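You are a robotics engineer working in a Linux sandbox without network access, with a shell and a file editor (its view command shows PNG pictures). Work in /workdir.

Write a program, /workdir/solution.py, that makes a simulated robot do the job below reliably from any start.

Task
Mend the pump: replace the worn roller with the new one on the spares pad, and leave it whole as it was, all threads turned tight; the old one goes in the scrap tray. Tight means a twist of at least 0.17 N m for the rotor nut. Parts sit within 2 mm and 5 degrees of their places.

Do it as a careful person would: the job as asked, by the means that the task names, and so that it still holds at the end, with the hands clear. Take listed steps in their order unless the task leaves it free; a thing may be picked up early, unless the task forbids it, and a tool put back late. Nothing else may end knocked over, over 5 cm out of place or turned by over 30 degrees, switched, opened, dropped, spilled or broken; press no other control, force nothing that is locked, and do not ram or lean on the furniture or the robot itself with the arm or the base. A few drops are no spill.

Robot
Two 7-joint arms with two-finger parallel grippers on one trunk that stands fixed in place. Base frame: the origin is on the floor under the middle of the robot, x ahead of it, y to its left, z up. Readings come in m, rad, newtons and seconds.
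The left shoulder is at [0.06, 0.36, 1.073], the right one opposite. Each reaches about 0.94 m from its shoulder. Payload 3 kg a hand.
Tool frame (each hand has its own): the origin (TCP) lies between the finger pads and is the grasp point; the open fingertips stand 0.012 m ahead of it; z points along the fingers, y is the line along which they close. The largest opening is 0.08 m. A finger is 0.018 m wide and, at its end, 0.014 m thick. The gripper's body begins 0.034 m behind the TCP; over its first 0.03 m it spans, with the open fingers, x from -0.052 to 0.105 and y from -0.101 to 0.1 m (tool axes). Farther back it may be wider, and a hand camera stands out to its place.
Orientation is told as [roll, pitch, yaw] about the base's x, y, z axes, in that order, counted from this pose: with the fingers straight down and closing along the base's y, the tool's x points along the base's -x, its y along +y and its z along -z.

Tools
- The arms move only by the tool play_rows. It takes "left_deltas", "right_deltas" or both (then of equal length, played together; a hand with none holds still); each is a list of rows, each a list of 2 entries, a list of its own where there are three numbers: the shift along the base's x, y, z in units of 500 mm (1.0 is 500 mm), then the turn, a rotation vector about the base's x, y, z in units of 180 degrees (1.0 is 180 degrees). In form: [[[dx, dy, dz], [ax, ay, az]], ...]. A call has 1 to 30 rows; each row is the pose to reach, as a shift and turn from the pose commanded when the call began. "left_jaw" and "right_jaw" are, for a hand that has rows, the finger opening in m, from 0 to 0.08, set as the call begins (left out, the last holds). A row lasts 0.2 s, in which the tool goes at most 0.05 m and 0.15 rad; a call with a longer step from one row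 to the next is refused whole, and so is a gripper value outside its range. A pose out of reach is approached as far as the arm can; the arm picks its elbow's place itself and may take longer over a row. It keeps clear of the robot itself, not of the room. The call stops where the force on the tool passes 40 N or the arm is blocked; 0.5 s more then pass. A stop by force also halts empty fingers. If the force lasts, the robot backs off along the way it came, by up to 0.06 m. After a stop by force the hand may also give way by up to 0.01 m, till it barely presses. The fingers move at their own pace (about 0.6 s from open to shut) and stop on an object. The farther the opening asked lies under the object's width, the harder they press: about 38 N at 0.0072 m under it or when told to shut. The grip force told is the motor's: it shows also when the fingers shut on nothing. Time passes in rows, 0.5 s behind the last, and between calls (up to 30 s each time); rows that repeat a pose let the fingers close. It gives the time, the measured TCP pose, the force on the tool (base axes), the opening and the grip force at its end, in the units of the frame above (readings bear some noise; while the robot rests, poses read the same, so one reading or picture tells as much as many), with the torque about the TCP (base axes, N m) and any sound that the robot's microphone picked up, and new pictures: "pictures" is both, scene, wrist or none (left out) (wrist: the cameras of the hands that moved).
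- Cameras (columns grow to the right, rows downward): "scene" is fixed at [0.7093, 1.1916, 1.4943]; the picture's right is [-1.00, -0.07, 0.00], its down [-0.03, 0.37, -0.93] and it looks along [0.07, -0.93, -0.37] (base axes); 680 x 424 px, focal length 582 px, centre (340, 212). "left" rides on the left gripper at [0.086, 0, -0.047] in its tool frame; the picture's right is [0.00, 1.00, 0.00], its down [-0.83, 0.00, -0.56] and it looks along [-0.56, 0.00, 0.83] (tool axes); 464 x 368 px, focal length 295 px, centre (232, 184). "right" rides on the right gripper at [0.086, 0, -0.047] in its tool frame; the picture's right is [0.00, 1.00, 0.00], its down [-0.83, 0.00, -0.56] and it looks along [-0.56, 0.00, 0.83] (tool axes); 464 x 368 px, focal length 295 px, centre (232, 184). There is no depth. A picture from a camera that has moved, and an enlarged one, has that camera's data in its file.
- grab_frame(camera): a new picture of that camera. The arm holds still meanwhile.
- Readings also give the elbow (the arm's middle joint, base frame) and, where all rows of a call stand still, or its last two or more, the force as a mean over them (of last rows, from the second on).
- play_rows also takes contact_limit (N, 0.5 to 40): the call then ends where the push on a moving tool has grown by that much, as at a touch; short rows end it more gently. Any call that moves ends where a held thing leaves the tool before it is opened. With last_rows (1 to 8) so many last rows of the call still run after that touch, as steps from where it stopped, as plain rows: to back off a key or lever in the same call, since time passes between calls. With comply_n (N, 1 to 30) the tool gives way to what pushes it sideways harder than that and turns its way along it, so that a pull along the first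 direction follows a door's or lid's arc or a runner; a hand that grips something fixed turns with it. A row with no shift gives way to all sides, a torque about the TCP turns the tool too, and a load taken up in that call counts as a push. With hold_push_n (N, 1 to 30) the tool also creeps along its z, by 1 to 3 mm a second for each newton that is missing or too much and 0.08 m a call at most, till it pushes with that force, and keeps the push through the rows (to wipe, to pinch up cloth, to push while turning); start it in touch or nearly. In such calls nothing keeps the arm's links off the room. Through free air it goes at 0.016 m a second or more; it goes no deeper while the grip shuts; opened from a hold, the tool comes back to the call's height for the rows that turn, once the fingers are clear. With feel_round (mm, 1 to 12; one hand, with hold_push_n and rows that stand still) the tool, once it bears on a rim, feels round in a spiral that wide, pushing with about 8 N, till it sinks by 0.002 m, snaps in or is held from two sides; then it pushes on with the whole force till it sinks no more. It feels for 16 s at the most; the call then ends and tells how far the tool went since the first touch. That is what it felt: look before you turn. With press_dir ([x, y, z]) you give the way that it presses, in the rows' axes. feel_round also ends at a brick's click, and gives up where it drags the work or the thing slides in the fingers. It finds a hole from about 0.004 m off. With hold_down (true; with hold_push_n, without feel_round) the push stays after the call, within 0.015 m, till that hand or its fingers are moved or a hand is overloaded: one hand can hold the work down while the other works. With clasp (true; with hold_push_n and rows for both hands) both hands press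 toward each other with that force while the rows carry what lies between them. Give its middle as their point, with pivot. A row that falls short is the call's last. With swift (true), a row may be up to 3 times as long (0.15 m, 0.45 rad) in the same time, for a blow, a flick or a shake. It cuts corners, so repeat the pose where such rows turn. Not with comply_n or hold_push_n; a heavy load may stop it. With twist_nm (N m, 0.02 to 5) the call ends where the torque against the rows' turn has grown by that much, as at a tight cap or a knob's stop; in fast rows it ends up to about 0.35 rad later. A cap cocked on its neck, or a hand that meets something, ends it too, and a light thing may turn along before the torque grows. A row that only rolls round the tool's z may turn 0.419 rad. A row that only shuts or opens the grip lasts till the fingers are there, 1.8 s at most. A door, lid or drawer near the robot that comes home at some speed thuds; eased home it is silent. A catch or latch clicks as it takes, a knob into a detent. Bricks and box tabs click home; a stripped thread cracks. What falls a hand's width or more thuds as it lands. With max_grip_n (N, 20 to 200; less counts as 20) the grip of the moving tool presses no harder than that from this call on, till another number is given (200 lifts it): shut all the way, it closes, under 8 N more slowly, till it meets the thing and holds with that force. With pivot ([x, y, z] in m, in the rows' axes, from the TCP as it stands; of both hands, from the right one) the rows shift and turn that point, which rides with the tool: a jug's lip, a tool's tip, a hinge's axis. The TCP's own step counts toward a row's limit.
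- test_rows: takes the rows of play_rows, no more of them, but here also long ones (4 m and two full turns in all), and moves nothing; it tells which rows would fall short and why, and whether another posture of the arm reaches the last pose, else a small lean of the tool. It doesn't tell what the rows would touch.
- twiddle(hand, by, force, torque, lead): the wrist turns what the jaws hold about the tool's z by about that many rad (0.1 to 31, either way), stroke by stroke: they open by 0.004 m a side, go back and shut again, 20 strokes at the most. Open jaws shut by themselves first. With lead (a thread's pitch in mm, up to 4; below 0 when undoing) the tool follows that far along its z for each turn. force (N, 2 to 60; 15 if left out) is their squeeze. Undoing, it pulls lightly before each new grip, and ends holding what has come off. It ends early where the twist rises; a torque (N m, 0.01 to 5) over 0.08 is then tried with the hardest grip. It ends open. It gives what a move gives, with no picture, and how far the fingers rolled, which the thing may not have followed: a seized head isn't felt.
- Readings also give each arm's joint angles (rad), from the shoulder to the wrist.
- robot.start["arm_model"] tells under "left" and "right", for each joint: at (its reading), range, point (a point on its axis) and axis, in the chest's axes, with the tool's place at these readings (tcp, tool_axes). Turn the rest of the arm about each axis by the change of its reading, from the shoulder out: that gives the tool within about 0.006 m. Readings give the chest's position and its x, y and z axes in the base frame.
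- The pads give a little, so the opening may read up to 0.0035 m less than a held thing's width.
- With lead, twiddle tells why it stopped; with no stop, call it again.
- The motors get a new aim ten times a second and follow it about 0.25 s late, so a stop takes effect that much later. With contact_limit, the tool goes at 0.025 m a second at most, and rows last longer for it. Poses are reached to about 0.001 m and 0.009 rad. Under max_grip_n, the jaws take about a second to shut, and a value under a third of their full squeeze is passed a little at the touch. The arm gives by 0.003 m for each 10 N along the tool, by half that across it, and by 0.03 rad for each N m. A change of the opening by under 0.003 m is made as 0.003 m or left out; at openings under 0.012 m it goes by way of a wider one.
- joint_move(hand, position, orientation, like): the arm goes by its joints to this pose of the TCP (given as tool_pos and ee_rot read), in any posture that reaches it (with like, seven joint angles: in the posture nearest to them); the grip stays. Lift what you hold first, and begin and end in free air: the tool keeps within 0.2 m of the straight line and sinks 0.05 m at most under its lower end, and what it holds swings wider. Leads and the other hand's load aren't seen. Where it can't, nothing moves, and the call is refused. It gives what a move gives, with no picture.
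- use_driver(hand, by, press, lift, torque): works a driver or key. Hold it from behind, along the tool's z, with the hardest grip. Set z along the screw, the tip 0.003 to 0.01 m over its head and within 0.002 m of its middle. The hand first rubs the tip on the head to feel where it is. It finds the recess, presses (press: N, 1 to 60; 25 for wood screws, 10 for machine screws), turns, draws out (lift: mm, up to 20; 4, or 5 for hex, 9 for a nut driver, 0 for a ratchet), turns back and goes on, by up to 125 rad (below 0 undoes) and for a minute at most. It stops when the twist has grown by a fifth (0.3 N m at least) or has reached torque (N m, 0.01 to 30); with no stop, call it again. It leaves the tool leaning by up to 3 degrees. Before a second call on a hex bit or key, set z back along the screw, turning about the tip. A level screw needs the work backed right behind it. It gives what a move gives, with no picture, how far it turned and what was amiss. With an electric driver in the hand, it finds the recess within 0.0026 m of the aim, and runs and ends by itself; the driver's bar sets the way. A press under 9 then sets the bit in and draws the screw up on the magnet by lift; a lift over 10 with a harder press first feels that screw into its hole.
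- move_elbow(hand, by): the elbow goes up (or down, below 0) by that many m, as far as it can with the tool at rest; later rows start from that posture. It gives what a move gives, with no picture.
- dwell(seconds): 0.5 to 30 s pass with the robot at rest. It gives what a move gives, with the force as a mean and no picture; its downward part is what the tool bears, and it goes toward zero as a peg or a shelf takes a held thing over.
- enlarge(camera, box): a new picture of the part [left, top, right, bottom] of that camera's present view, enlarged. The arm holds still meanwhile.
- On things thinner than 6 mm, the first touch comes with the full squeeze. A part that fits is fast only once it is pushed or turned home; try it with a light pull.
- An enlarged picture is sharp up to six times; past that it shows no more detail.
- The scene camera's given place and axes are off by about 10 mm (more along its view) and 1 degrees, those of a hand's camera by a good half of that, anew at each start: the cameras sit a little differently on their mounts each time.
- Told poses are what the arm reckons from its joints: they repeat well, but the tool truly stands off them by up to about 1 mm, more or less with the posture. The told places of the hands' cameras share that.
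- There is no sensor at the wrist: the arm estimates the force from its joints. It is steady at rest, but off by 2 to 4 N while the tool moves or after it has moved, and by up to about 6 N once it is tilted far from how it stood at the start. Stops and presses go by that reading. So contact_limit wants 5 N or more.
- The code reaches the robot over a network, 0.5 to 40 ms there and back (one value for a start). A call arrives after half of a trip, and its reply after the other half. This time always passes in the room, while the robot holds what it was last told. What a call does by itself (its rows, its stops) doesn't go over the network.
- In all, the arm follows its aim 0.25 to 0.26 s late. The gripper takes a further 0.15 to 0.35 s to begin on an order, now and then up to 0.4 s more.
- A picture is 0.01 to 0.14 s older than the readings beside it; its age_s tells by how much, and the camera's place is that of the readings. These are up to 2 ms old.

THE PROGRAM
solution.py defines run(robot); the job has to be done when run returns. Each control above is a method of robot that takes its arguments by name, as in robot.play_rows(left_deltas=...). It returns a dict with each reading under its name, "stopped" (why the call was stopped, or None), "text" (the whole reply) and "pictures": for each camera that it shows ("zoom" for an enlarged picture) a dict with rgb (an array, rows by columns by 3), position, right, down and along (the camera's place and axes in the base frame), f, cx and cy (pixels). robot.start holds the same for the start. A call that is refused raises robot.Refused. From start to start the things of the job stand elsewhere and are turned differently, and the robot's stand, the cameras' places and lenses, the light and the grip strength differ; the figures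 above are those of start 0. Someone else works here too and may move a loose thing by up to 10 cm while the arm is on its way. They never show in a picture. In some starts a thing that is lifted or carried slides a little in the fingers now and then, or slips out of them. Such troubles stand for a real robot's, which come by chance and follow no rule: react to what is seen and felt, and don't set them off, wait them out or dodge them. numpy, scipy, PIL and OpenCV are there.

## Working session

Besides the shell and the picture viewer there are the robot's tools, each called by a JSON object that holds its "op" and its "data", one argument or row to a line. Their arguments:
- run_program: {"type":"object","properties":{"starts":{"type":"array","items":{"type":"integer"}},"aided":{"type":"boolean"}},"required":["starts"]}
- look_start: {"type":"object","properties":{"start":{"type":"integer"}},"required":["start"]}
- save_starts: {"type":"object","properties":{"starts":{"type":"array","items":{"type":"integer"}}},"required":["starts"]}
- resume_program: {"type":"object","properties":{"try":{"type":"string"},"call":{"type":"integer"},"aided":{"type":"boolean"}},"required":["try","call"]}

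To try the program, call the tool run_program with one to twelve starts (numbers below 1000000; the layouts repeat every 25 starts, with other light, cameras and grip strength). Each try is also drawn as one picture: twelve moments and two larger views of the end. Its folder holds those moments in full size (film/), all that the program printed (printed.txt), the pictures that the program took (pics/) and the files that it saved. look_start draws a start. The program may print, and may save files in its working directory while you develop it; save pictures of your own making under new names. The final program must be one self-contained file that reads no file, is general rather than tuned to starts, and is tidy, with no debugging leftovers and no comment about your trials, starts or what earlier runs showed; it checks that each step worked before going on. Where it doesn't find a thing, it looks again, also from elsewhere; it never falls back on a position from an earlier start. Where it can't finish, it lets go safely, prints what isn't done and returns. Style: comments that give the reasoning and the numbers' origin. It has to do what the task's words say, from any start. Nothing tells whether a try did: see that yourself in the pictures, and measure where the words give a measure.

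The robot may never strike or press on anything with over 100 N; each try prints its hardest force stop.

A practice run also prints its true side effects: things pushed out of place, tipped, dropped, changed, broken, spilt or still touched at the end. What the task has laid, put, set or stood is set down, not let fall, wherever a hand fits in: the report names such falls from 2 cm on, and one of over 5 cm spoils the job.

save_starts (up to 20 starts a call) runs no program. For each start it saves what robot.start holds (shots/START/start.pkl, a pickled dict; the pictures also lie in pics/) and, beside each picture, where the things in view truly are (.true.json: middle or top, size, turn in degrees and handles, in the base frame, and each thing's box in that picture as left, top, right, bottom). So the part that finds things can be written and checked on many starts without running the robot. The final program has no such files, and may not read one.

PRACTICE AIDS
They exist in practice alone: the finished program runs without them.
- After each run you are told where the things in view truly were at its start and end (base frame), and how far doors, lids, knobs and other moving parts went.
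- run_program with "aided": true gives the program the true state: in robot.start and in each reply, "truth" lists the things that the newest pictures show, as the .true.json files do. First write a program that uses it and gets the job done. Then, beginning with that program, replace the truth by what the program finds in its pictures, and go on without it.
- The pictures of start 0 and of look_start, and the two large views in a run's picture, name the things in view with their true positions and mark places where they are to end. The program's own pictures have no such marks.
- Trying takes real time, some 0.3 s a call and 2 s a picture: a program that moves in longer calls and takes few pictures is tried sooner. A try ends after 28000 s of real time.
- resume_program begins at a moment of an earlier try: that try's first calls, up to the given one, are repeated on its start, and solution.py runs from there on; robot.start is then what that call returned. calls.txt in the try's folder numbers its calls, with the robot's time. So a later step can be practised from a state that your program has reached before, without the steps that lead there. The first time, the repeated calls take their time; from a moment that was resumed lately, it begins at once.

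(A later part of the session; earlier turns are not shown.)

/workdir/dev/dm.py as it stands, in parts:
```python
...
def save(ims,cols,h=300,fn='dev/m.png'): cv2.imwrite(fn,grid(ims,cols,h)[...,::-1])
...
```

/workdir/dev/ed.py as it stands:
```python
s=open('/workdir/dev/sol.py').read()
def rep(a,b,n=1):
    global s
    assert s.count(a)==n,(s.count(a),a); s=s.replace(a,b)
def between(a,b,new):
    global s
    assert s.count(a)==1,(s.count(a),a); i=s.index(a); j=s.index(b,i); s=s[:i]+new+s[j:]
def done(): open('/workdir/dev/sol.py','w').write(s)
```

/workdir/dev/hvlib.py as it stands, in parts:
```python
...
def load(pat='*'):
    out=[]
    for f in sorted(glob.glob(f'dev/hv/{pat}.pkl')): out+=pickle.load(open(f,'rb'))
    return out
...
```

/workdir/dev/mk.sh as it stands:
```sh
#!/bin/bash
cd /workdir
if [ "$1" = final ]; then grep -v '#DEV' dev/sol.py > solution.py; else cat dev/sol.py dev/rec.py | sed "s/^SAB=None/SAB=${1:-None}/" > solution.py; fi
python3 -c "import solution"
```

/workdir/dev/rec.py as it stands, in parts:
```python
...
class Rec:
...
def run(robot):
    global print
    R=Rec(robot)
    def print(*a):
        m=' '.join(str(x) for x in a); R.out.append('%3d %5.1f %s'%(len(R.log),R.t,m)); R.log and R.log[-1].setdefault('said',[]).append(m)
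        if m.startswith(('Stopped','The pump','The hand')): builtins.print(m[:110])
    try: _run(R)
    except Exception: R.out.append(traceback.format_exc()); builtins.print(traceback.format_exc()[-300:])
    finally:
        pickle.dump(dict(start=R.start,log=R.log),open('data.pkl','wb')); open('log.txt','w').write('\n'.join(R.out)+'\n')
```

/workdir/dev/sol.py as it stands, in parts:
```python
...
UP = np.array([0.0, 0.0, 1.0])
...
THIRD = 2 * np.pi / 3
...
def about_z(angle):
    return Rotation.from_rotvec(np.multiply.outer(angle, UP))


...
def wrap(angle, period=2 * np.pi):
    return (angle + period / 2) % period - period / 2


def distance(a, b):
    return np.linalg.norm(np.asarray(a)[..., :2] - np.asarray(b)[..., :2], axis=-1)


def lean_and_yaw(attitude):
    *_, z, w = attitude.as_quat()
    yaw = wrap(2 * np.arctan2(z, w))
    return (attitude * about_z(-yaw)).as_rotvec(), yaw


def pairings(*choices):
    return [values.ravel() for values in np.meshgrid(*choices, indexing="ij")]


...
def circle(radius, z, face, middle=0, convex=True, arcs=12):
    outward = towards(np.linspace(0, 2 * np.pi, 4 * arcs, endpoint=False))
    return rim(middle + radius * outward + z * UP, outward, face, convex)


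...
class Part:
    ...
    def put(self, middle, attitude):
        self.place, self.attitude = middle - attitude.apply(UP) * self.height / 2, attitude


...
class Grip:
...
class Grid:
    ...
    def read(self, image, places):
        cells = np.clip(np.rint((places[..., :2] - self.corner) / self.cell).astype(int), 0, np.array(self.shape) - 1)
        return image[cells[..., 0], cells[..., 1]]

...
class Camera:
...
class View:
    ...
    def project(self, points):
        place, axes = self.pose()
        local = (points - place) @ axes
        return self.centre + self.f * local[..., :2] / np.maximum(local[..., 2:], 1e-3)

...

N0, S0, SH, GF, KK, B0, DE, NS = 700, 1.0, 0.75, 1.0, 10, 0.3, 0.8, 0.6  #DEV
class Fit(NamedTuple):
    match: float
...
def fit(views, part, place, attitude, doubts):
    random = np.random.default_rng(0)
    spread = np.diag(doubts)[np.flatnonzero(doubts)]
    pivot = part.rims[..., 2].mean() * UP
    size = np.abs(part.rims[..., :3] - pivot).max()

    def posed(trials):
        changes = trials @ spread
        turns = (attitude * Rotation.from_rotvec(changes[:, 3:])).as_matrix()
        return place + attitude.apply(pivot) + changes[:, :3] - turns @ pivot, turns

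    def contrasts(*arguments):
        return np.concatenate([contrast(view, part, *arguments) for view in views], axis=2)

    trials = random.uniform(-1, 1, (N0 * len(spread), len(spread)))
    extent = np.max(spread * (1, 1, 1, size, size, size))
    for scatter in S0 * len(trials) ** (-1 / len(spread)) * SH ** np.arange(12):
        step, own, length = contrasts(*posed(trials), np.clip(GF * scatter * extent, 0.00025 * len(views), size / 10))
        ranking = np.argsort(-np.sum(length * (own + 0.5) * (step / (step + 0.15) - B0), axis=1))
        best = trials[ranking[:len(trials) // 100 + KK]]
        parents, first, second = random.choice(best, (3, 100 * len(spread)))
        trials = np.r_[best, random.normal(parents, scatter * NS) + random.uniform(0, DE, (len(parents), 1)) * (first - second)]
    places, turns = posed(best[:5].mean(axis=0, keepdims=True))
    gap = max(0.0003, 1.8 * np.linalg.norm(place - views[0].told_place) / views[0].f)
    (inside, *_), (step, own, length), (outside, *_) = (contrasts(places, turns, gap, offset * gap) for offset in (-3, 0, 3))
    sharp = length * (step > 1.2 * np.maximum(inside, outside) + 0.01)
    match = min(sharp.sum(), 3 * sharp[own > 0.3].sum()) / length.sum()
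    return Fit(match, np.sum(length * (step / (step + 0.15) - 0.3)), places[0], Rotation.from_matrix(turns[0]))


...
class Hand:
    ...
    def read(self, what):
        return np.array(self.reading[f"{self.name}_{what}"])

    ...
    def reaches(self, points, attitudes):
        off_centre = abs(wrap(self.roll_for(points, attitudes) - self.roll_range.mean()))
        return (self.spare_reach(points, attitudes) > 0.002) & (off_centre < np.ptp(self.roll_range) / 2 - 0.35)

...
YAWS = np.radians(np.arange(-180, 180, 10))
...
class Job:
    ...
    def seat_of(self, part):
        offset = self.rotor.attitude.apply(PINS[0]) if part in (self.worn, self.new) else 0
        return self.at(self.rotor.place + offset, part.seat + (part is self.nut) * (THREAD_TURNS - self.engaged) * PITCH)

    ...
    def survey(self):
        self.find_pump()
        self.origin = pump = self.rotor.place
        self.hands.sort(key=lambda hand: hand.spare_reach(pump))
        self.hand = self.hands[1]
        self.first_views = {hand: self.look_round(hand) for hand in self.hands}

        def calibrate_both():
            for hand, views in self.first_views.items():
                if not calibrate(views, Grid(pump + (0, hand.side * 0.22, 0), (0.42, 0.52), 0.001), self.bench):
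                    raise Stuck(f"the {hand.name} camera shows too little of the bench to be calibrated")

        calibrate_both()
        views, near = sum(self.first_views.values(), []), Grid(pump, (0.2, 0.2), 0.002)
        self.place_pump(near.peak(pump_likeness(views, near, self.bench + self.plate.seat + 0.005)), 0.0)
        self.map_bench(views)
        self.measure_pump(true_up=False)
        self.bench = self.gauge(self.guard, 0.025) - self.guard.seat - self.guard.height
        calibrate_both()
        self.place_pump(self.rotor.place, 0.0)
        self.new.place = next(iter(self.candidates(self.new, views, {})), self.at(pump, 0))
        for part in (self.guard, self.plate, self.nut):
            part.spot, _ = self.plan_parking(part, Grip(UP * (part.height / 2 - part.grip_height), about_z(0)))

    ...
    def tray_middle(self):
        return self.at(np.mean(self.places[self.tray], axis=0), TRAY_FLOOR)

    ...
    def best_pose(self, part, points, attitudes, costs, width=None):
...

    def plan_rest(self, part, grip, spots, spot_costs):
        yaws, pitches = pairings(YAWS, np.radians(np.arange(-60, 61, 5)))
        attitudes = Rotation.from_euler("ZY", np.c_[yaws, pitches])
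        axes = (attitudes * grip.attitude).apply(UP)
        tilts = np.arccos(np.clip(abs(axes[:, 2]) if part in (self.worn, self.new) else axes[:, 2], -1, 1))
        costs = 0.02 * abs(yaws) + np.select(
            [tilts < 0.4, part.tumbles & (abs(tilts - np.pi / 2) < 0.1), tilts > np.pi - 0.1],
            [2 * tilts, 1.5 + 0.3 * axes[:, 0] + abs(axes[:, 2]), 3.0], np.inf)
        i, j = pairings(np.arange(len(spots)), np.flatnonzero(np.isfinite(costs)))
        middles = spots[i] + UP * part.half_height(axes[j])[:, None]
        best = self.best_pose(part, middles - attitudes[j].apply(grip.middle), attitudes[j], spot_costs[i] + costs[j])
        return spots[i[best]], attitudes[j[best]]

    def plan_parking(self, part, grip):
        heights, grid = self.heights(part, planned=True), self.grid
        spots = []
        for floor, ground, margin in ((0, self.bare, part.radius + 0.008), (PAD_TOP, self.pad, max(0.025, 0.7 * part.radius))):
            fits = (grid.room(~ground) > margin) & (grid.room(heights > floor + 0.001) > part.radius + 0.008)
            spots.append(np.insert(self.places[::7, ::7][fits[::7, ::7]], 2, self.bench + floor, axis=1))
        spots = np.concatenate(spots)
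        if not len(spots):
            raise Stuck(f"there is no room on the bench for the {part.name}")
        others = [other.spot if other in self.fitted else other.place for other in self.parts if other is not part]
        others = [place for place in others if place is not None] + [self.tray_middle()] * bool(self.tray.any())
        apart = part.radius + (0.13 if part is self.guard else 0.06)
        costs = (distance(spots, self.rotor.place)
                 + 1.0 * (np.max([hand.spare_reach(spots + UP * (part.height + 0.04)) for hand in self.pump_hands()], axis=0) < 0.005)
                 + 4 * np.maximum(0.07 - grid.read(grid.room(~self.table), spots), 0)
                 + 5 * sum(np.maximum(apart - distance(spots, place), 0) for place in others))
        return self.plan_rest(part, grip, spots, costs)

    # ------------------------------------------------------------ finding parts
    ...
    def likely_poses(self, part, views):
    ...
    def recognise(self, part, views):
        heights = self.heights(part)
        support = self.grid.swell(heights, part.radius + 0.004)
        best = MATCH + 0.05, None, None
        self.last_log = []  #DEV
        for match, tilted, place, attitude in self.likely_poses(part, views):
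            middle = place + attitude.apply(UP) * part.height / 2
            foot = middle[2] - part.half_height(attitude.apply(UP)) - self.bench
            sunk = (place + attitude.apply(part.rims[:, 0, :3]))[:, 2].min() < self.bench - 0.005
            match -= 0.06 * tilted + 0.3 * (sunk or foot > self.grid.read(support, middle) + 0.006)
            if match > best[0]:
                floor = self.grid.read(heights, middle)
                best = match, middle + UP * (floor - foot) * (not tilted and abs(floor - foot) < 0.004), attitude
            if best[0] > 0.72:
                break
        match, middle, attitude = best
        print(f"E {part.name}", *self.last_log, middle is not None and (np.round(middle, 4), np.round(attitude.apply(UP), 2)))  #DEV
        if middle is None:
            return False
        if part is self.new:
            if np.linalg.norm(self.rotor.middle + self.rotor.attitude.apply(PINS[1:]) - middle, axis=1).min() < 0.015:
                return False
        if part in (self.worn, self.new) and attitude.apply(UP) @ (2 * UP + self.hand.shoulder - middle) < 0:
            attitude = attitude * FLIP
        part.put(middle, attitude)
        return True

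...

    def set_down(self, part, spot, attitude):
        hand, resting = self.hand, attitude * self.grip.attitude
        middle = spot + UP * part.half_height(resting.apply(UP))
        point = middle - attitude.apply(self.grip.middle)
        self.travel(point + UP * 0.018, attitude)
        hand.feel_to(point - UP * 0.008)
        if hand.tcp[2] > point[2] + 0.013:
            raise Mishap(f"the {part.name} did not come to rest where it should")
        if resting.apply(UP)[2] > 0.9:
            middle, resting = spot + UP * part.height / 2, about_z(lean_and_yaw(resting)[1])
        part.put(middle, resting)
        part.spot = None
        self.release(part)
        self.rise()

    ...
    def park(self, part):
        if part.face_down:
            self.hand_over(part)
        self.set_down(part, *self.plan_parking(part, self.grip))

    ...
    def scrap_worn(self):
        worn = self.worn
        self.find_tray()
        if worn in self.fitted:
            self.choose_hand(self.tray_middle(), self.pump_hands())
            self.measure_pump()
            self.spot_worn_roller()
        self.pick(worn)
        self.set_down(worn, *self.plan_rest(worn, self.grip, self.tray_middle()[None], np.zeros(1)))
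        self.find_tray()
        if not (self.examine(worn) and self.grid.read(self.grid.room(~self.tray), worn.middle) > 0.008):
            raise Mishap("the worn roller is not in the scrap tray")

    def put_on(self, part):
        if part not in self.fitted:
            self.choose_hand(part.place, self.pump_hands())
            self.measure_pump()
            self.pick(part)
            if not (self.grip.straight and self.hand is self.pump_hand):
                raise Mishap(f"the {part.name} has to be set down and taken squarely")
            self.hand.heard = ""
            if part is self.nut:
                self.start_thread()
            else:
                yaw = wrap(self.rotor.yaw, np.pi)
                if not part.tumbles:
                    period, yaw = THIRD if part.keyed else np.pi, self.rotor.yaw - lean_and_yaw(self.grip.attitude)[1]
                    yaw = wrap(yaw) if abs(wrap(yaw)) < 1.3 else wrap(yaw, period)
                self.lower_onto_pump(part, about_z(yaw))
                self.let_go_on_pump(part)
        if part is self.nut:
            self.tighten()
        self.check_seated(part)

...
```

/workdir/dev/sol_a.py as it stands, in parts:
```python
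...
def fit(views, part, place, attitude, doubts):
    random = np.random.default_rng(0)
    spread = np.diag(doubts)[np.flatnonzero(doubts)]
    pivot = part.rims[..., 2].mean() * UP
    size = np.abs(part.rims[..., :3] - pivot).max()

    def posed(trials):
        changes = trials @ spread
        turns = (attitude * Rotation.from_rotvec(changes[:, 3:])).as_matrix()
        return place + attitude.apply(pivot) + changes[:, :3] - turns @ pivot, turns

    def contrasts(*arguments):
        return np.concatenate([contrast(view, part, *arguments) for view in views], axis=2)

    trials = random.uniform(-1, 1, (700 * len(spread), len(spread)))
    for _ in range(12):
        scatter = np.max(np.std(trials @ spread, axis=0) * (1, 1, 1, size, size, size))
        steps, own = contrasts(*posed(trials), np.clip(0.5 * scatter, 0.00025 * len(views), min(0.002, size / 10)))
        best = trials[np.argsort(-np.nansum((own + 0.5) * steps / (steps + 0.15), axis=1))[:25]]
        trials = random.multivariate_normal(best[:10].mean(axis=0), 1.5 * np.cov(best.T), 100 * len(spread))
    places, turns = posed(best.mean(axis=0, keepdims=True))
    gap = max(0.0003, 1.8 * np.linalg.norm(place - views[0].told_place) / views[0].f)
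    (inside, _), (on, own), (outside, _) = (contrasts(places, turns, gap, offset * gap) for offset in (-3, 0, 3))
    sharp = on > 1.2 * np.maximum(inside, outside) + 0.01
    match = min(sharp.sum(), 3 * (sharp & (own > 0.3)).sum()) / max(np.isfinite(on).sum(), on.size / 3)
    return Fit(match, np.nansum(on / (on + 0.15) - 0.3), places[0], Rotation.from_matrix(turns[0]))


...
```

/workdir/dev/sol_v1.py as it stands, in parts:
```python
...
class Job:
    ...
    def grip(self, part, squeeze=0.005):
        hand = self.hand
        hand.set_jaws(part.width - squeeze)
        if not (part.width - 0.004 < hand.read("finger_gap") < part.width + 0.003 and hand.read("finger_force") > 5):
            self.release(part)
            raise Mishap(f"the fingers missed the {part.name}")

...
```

```bash
cd /workdir; cat > dev/t_b2.py <<'E'
import sys,pickle,numpy as np,cv2; sys.path.insert(0,'/workdir/dev')
import sol,dm
C=pickle.load(open('/workdir/dev/hv/bench.pk','rb')); ims=[]
for c in C['cases']:
    if c['id'] not in sys.argv[1:]: continue
    class R: start=C['start']
    J=sol.Job(R); J.hand=J.hands[0]; J.bench=c['bench']; J.grid=sol.Grid((0,0),(0.01,0.01),0.005)
    p=[x for x in J.parts if x.name==c['name']][0]; V=[]
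    for pic,m,w in c['views']: cam=sol.Camera(); cam.mount=m; cam.white=w; V.append(sol.View(pic,cam))
    T=c['truth']; p.put(np.array(T['centre']),sol.about_z(0)); J.last_log=[]
    L=list(J.likely_poses(p,V)); print(c['id'],c['name'],T['centre'],T['tilt'],T['yaw'],c['guess'][0],J.last_log)
    m,_,pl,at=max(L,key=lambda l:l[0]); print(pl+at.apply(sol.UP)*p.height/2,at.apply(sol.UP))
    for v,(pic,*_) in zip(V,c['views']):
        im=np.ascontiguousarray(np.clip(pic['rgb']*1.3,0,255).astype('u1'))
        for x,y in v.project(pl+at.apply(p.rims[p.rims[:,0,12]==0][...,:3].reshape(-1,3)[::2])): cv2.circle(im,(int(x),int(y)),1,(255,0,0),-1)
        ims.append(im)
dm.save(ims,4,260)
E
python3 dev/t_b2.py 23_125:212 24_129:273
```

```text
23_125:212 rotor plate [0.779, 0.218, 0.894] 73 -176.0 [0.791  0.2015 0.871 ] ['28:26/35:21', '37:31/39:25', '50:32/43:33', '49:33/53:31', '47:33/53:31', '37:30/40:28']
[0.78623658 0.21807918 0.89800644] [0.26126352 0.83923017 0.47690051]
24_129:273 new roller [0.734, -0.121, 0.88] 90 67.0 [ 0.7365 -0.1135  0.8697] ['21:7', '38:18', '41:17', '29:11', '47:15', '44:17']
[ 0.7340688  -0.12311159  0.88614307] [-0.77008734  0.47487707 -0.42597799]
```

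View /workdir/dev/m.png

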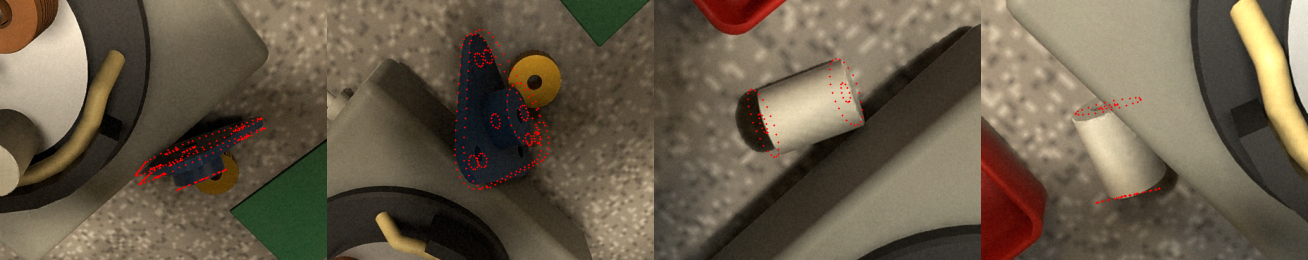

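```bash
cd /workdir; grep -E "plate|W " runs/025_start151/log.txt | sed -E 's/ +/ /g; s/array\(//g' | cut -c1-150; python3 - <<'E'
import pickle
d=pickle.load(open('/workdir/runs/025_start151/data.pkl','rb'))
print(d['start']['arm_model']['left']['range'][6])
last=None
for i,l in enumerate(d['log']):
    for t in l['rep'].get('truth') or []:
        if t['name']=='rotor plate' and (last is None or abs(t['yaw']-last)>8): print(i,t['centre'],t['yaw']); last=t['yaw']
E
```

```text
 34 48.7 P rotor plate [ 0.757 -0.188 0.889] [-30. 0. 0.] cost 0.18 0.18
118 208.4 M rotor plate [ 0.7047 -0.031 0.9612] d[0.2 0.7] yaw 0.001 q0.77
121 211.1 M rotor plate [ 0.7041 -0.0317 0.9612] d[-0.6 -0.6] yaw 0.005 q0.72
128 221.1 P rotor plate [ 0.757 -0.179 0.889] [-30. 0. 0.] cost 0.17 0.17
141 241.3 W [ 0.53 -0. -0. ]
208 371.3 E rotor plate 67:57/58:44 73:57/69:45 73:57/69:45 73:57/69:45 70:57/49:27 61:55/49:28 ([ 0.7579, -0.1805, 0.8741]), [0., 0., 1.]))
208 371.3 P rotor plate [ 0.758 -0.18 0.885] [80. 0. 0.] cost 0.31 0.41
211 409.5 M rotor plate [ 0.7582 -0.1764 0.8661] d[0.3 4.1] yaw -0.637 q0.57
225 431.6 L rotor plate 26.0 18.3
227 436.0 L rotor plate 12.4 -1.7
233 446.4 G rotor plate 0.9775 None
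238 455.5 M rotor plate [ 0.7026 -0.0302 0.9612] d[-1.9 1. ] yaw -0.003 q0.75
[-3.64774, 2.07694]
0 [0.696, -0.03, 0.969] -90.0
128 [0.751, -0.173, 1.012] -127.0
217 [0.705, -0.024, 1.016] 150.0
```

```bash
cd /workdir; grep -E " true | E " runs/025_start151/log.txt | sed -E 's/ +/ /g; s/array\(//g' | cut -c1-150; python3 - <<'E'
import re,glob,numpy as np
for f in sorted(glob.glob('/workdir/runs/025_*/log.txt')):
    L=open(f).read().split('\n'); o=[]
    for a,b in zip(L,L[1:]):
        if ' E ' in a and 'array' in a and ' true [' in b:
            e=np.array(re.findall(r'-?\d+\.\d*',a.split('array')[1])[:3],float); t=np.array(re.findall(r'-?\d+\.\d*',b.split('true')[1])[:3],float)
            o.append(a.split()[4][:2]+str(np.round((e-t)*1000).astype(int)).replace('  ',' ').replace('[ ','['))
    print(f[-11:-8],*o[:7])
E
```

```text
 38 63.1 true [-0.66 -1.85 -0. ]
163 274.6 E worn roller 54:20 53:22 41:16 49:21 47:14 56:18 ([ 0.6598, -0.2314, 0.8882]), [0., 0., 1.]))
163 274.6 true [0.659, -0.23, 0.888] tilt 0 yaw -90.0 ok
169 297.9 true [0.38 0.09 0. ]
173 302.9 E new roller 87:23 ([0.7525, 0.1674, 0.8842]), [0., 0., 1.]))
173 302.9 true [0.753, 0.168, 0.884] tilt 0 yaw -36.0 ok
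208 371.3 E rotor plate 67:57/58:44 73:57/69:45 73:57/69:45 73:57/69:45 70:57/49:27 61:55/49:28 ([ 0.7579, -0.1805, 0.8741]), [0., 0., 1.]))
208 371.3 true [0.75, -0.174, 0.878] tilt 0 yaw -127.0 ok
242 460.9 E rotor nut 98:25/56:18 ([0.6626, 0.1495, 0.8802]), [0., 0., 1.]))
242 460.9 true [0.663, 0.15, 0.88] tilt 0 yaw -43.0 ok
344 635.2 E guard 83:19 ([ 0.7648, -0.3892, 0.9222]), [0., 0., 1.]))
344 635.2 true [0.764, -0.388, 0.922] tilt 0 yaw -90.0 ok
150 ro[1 0 0] ro[1 0 0] pl[8 0 0] nu[1 0 0] 81[1 1 0]
151 ro[1 -1 0] ro[-1 -1 0] pl[8 -7 -4] nu[0 -1 0] 83[1 -1 0]
152 ro[-1 0 -1] ro[0 0 -1] pl[1 -8 -1] nu[0 -1 -1] 76[1 -1 -1]
153 ro[1 0 0] ro[0 1 0] ro[0 1 0] pl[7 0 0] nu[0 0 0] 82[0 0 0]
154 ro[-1 -1 0] ro[-1 0 0] pl[6 -3 0] nu[0 -1 0] 84[0 -1 0]
156 ro[0 0 0] ro[0 -1 0] pl[0 -8 0] nu[1 0 0] 78[1 -1 0]
157 ro[0 1 0] ro[-1 1 0] ro[-1 1 0] pl[6 1 0] nu[0 1 0] 86[-1 0 0]
158 ro[0 -2 0] ro[0 -2 0] pl[0 5 0] nu[1 -2 0] 85[-1 -2 0]
159 ro[-1 0 0] ro[0 -1 0] ro[-1 0 0] ro[0 0 0] ro[0 1 0] ro[0 0 0] ro[0 0 0]
160 ro[0 -1 0] ro[0 0 0] pl[4 6 0] nu[0 -1 0] 88[0 0 0]
161 ro[-1 -1 -1] ro[0 -1 -1] pl[-2 6 -1] nu[-1 -1 -1] 76[0 -1 -1]
```

```bash
cd /workdir; cat dev/t_ex.py; cat dev/t_v.py; python3 dev/t_v.py 025_151:207
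```

```text
"""re-run recognise offline on recorded examines, from guesses near the truth and from the recorded guesses"""
import sys,pickle,glob,time,numpy as np,cv2; sys.path.insert(0,'dev')
import sol,dm,hvlib
from hvlib import bright,dots
def exams(pats):
    for p in pats:
        for r in sorted(glob.glob('runs/'+p)):
            L=pickle.load(open(r+'/data.pkl','rb')); st=L['start']; L=L['log']
            for i,l in enumerate(L):
                if 'exam' in l:
                    V=[]
                    for z in [x for x in L[i-5:i+1] if x['call']=='enlarge'][-2:]:
                        c=sol.Camera(); c.mount=z['mount']; c.white=z['white']; v=sol.View(z['rep']['pictures']['zoom'],c); v.rgb=z['rep']['pictures']['zoom']['rgb']; V.append(v)
                    yield r[5:8]+'_'+r[-3:],i+1,l['exam'],V,st
def job(st,e):
    class R: start=st
    J=sol.Job(R); J.hand=J.hands[0]; J.bench=e['bench']; J.grid=sol.Grid((0,0),(0.01,0.01),0.005); return J
import os; ONLY=os.environ.get('ONLY','')
if __name__=='__main__':
    sol.print=lambda *a:None; ims=[]; seen=set()
    for a in sys.argv[2:]: k,v=a.split('='); setattr(sol,k,float(v))
    for r,i,e,V,st in exams(sys.argv[1].split(',')):
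        J=job(st,e); p=[x for x in J.parts+[J.rotor] if x.name==e['name']][0]; p.place,p.attitude=e['guess']
        T=min(e['truth'],key=lambda t:np.linalg.norm(t['centre']-p.middle)) if e['truth'] else None
        d=np.abs(T['centre']-p.middle).max() if T else 9
        key=(r,p.name,T and tuple(np.round(T['centre'],2)),round(d,2))
        if (r,p.name,T and T['tilt']) in seen and d>0.02: continue
        seen.add((r,p.name,T and T['tilt']))
        if key in seen or p is J.rotor or d>0.12 or ONLY not in p.name: continue
        seen.add(key)
        fl=0.12 if T and T['foot_top_z'][0]>0.88 else 0
        J.heights=lambda _,planned=0:np.full((2,2),fl if fl else min(e['floor'],0.004),np.float32)
        t0=time.time(); ok=J.recognise(p,V)
        print(r,i,p.name[-6:],'off %.0f'%(d*1000) if T else 'none',T and 'tilt %d'%T['tilt'],' '.join(J.last_log),ok and T and (np.round((p.middle-T['centre'])*1000).tolist(),round(np.degrees(np.arccos(np.clip(p.axis[2],-1,1))))),'%.0fs'%(time.time()-t0))
import sys; sys.path.insert(0,'dev')
from t_ex import *
sol.print=lambda *a:None; ims=[]; sol.MATCH=0
want=[w.split(':') for w in sys.argv[1:]]
for r,i,e,V,st in exams(sorted({'%s_*%s'%tuple(w[0].split('_')) for w in want})):
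    if [r,str(i)] not in want: continue
    J=job(st,e); p=[x for x in J.parts+[J.rotor] if x.name==e['name']][0]; p.place,p.attitude=e['guess']
    T=e['truth'][0]; J.heights=lambda _,planned=0:np.full((2,2),0.12 if T['foot_top_z'][0]>0.88 else 0,np.float32)
    ok=J.recognise(p,V); print(r,i,ok,*J.last_log,T["centre"])
    for v in V:
        im=bright(v.rgb); pl,tu=p.place[None],p.attitude.as_matrix()[None]
        gp=max(0.0003,1.8*np.linalg.norm(pl-v.told_place)/v.f); a,on,b=(sol.contrast(v,p,pl,tu,gp,o*gp)[0][0] for o in(-3,0,3)); sh=on>1.2*np.maximum(a,b)+0.01
        pts=p.place+p.attitude.apply(p.rims[...,:3].reshape(-1,3)); pts=pts.reshape(-1,4,3); k=p.rims[:,0,12]==0
        dots(im,v,pts[sh&k],(0,255,0)); dots(im,v,pts[~sh&np.isfinite(on)&k],(255,0,0)); ims.append(im)
dm.save(ims,4,368)
if want[0][0]=='024_125':
    L=pickle.load(open('runs/024_start129/data.pkl','rb'))['log']
    for l in [l for l in L[221:232] if l['call']=='grab_frame'][:2]: ims.append(bright(l['rep']['pictures']['right']['rgb']))
    dm.save(ims,4,368)Traceback (most recent call last):
  File "/workdir/dev/t_v.py", line 15, in <module>
    dm.save(ims,4,368)
    ~~~~~~~^^^^^^^^^^^
  File "/workdir/dev/dm.py", line 10, in save
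    def save(ims,cols,h=300,fn='dev/m.png'): cv2.imwrite(fn,grid(ims,cols,h)[...,::-1])
                                                            ~~~~^^^^^^^^^^^^
  File "/workdir/dev/dm.py", line 4, in grid
    W=max(i.shape[1] for i in ims); rows=(len(ims)+cols-1)//cols
ValueError: max() iterable argument is empty
```

```bash
cd /workdir; python3 dev/t_v.py 025_151:208
```

```text
025_151 208 True 67:57/58:44 74:57/69:45 73:57/69:45 74:57/69:45 73:57/49:27 64:53/49:33 [0.75, -0.174, 0.878]
```

View /workdir/dev/m.png

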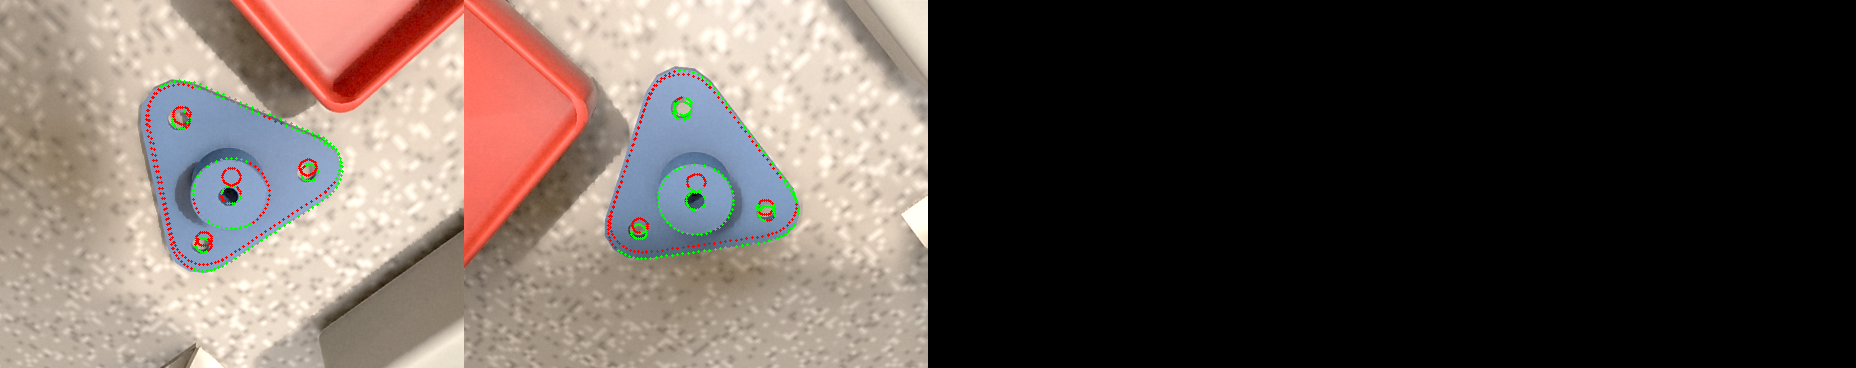

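```bash
cd /workdir; python3 - <<'E'
exec(open('/workdir/dev/ed.py').read())
rep("N0, S0, SH, GF, KK, B0, DE, NS = 700, 1.0, 0.75, 1.0, 10, 0.3, 0.8, 0.6  #DEV\n","")
rep("(N0 * len(spread)","(700 * len(spread)")
rep("in S0 * len(trials) ** (-1 / len(spread)) * SH **","in len(trials) ** (-1 / len(spread)) * 0.75 **")
rep("GF * scatter","scatter"); rep("- B0)","- 0.3)"); rep("+ KK]","+ 10]"); rep("scatter * NS","scatter / 2"); rep("uniform(0, DE,","uniform(0, 0.8,")
done()
E
cat > dev/t_dis.py <<'E'
import sys,pickle,glob,numpy as np; sys.path.insert(0,'dev')
import sol
sol.print=lambda *a:None
for r in sorted(glob.glob('runs/'+sys.argv[1]+'/data.pkl')):
    D=pickle.load(open(r,'rb')); L=D['log']
    class R: start=D['start']
    J=sol.Job(R); o=[]
    M={}
    for l in L:
        if l['call']=='enlarge': M.setdefault(l['args']['camera'],[]).append(l['mount'])
    tr=[s[5:] for l in L for s in l.get('said',[]) if s.startswith('true')]
    for i,l in enumerate(L):
        if 'exam' in l and l['exam']['truth'] and l['exam']['ok']:
            e=l['exam']; T=e['truth'][0]; p=[x for x in J.parts if x.name==e['name']]
            if not p or T['tilt']>2: continue
            p=p[0]; said=[s for s in l['said'] if s.startswith('E ')][0]
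            import re; mid=np.array(re.findall(r'-?\d+\.\d*',said.split('array')[1])[:3],float); mid[2]=T['centre'][2]
            Z=[x for x in L[i-5:i+1] if x['call']=='enlarge'][-2:]; cam=Z[0]['args']['camera']; res=[]
            for m in (Z[0]['mount'],M[cam][1 if cam==L[[x['call'] for x in L].index('enlarge')]['args']['camera'] else 0]):
                P=[]
                for z in Z:
                    c=sol.Camera(); c.mount=m; c.white=z['white']; v=sol.View(z['rep']['pictures']['zoom'],c)
                    P.append(sol.fit([v],p,mid-sol.UP*p.height/2,sol.about_z(0),(0.008,0.008,0,0,0,1.05*p.keyed)).place)
                res.append(np.linalg.norm(P[0]-P[1])*1000)
            o.append('%s%s %.1f/%.1f'%(cam[0].upper(),e['name'].split()[-1][:2],*res))
    print(r[-12:-9],*tr,'|',*o[:6])
E
python3 dev/t_dis.py '025_*'
```

```text
150 [ 0.05 -0.19 -0.  ] | Rro 0.4/0.4 Lro 0.3/0.4 Lpl 0.6/0.6 Lnu 0.4/0.5 Lgu 0.9/0.6
151 [-0.66 -1.85 -0.  ] [0.38 0.09 0.  ] | Rro 1.7/1.2 Lro 0.1/0.7 Rpl 3.5/2.4 Lnu 0.9/0.3 Rgu 0.8/2.2
152 [-0.61  0.66  0.02] | Rro 1.4/1.4 Lro 1.2/0.6 Lpl 1.5/0.7 Lnu 1.0/0.7 Lgu 0.5/1.4
153 [-0.92 -0.08  0.  ] | Lro 1.5/0.5 Lro 0.8/0.6 Lro 0.9/0.6 Lpl 1.3/0.1 Lnu 0.8/0.7 Lgu 0.8/1.3
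154 [-0.36 -0.26 -0.  ] | Rro 0.5/0.4 Rro 0.0/0.6 Rpl 0.8/0.3 Rnu 0.6/0.7 Rgu 0.6/0.3
156 [-0.7   0.41  0.  ] | Lro 1.0/0.7 Lro 1.0/0.6 Lpl 1.2/0.7 Lnu 1.0/0.4 Lgu 0.7/1.1
157 [-0.57 -0.62 -0.  ] [ 0.59  0.57 -0.  ] | Rro 0.6/0.7 Rro 0.6/1.2 Rro 0.4/0.9 Rpl 1.3/0.6 Lnu 0.8/1.2 Rgu 0.3/1.4
158 [-0.33 -0.53 -0.01] | Rro 0.7/0.4 Rro 0.2/0.8 Rpl 0.7/0.5 Rnu 0.2/1.0 Rgu 0.5/1.3
159 [-0.03  0.44  0.  ] | Lro 0.5/0.3 Lro 0.6/0.3 Lro 0.8/0.3 Lro 0.3/0.5 Lro 0.6/0.2 Lro 0.3/0.4
160 [-0.41  0.41 -0.  ] [-0.2  -0.95  0.01] | Rro 0.4/1.0 Lpl 0.7/0.2 Lnu 0.3/0.9 Lgu 0.8/1.2
161 [ 1.05 -0.53  0.  ] | Rro 0.8/1.8 Rro 0.8/2.5 Rpl 1.5/1.5 Rnu 0.6/1.4 Rgu 0.8/2.1
```

```bash
cd /workdir; python3 - <<'E'
exec(open('/workdir/dev/ed.py').read())
rep("""            part.spot, _ = self.plan_parking(part, Grip(UP * (part.height / 2 - part.grip_height), about_z(0)))""",
"""            part.spot = self.plan_parking(part)[0]""")
rep("def plan_parking(self, part, grip):","def plan_parking(self, part):")
rep("""        return self.plan_rest(part, grip, spots, costs)
""","""        i, yaws = pairings(np.arange(len(spots)), YAWS)
        best = self.best_pose(part, spots[i] + UP * part.grip_height, about_z(yaws), costs[i] + 0.02 * abs(yaws))
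        return spots[np.argsort(distance(spots, spots[i[best]]))[:200]]
""")
rep("""        self.set_down(part, *self.plan_parking(part, self.grip))""","""        self.set_down(part, self.plan_parking(part))""")
rep("""    def plan_rest(self, part, grip, spots, spot_costs):
""","""    def plan_rest(self, part, spots):
""")
rep("axes = (attitudes * grip.attitude).apply(UP)","axes = (attitudes * self.grip.attitude).apply(UP)")
rep("""        best = self.best_pose(part, middles - attitudes[j].apply(grip.middle), attitudes[j], spot_costs[i] + costs[j])
""","""        costs = costs[j] + 30 * distance(spots[i], spots[0])
        best = self.best_pose(part, middles - attitudes[j].apply(self.grip.middle), attitudes[j], costs)
""")
rep("""    def set_down(self, part, spot, attitude):
""","""    def set_down(self, part, spots):
        spot, attitude = self.plan_rest(part, spots)
""")
rep("self.set_down(worn, *self.plan_rest(worn, self.grip, self.tray_middle()[None], np.zeros(1)))","self.set_down(worn, self.tray_middle()[None])")
rep("""                yaw = wrap(self.rotor.yaw, np.pi)
                if not part.tumbles:
                    period, yaw = THIRD if part.keyed else np.pi, self.rotor.yaw - lean_and_yaw(self.grip.attitude)[1]
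                    yaw = wrap(yaw) if abs(wrap(yaw)) < 1.3 else wrap(yaw, period)
""","""                yaw = wrap(self.rotor.yaw, np.pi)
                if not part.tumbles:
                    yaw = wrap(self.rotor.yaw, THIRD) - lean_and_yaw(self.grip.attitude)[1]
                    if not self.hand.reaches(self.seat_of(part) + UP * part.grip_height, about_z(yaw)):
                        yaw = wrap(yaw, THIRD)
""")
rep("abs(floor - foot) < 0.004)","abs(floor - foot) < 0.006)")
rep("< self.bench - 0.005\n","< self.bench - 0.007\n")
done()
E
python3 - <<'E'
s=open('/workdir/dev/rec.py').read()
s=s.replace("    R=Rec(robot)\n","    R=Rec(robot); import faulthandler; F=open('live.txt','w',buffering=1); faulthandler.enable(F)\n")
s=s.replace("        if m.startswith(('Stopped'","        F.write(R.out[-1]+'\\n')\n        if m.startswith(('Stopped'")
s=s.replace("    finally:\n","    finally:\n        import resource; R.out.append('999 rss %d MB'%(resource.getrusage(0).ru_maxrss/1024))\n")
open('/workdir/dev/rec.py','w').write(s)
E
dev/mk.sh; grep -n "plan_parking\|plan_rest" dev/t_room*.py
```

```text
(no output)
```

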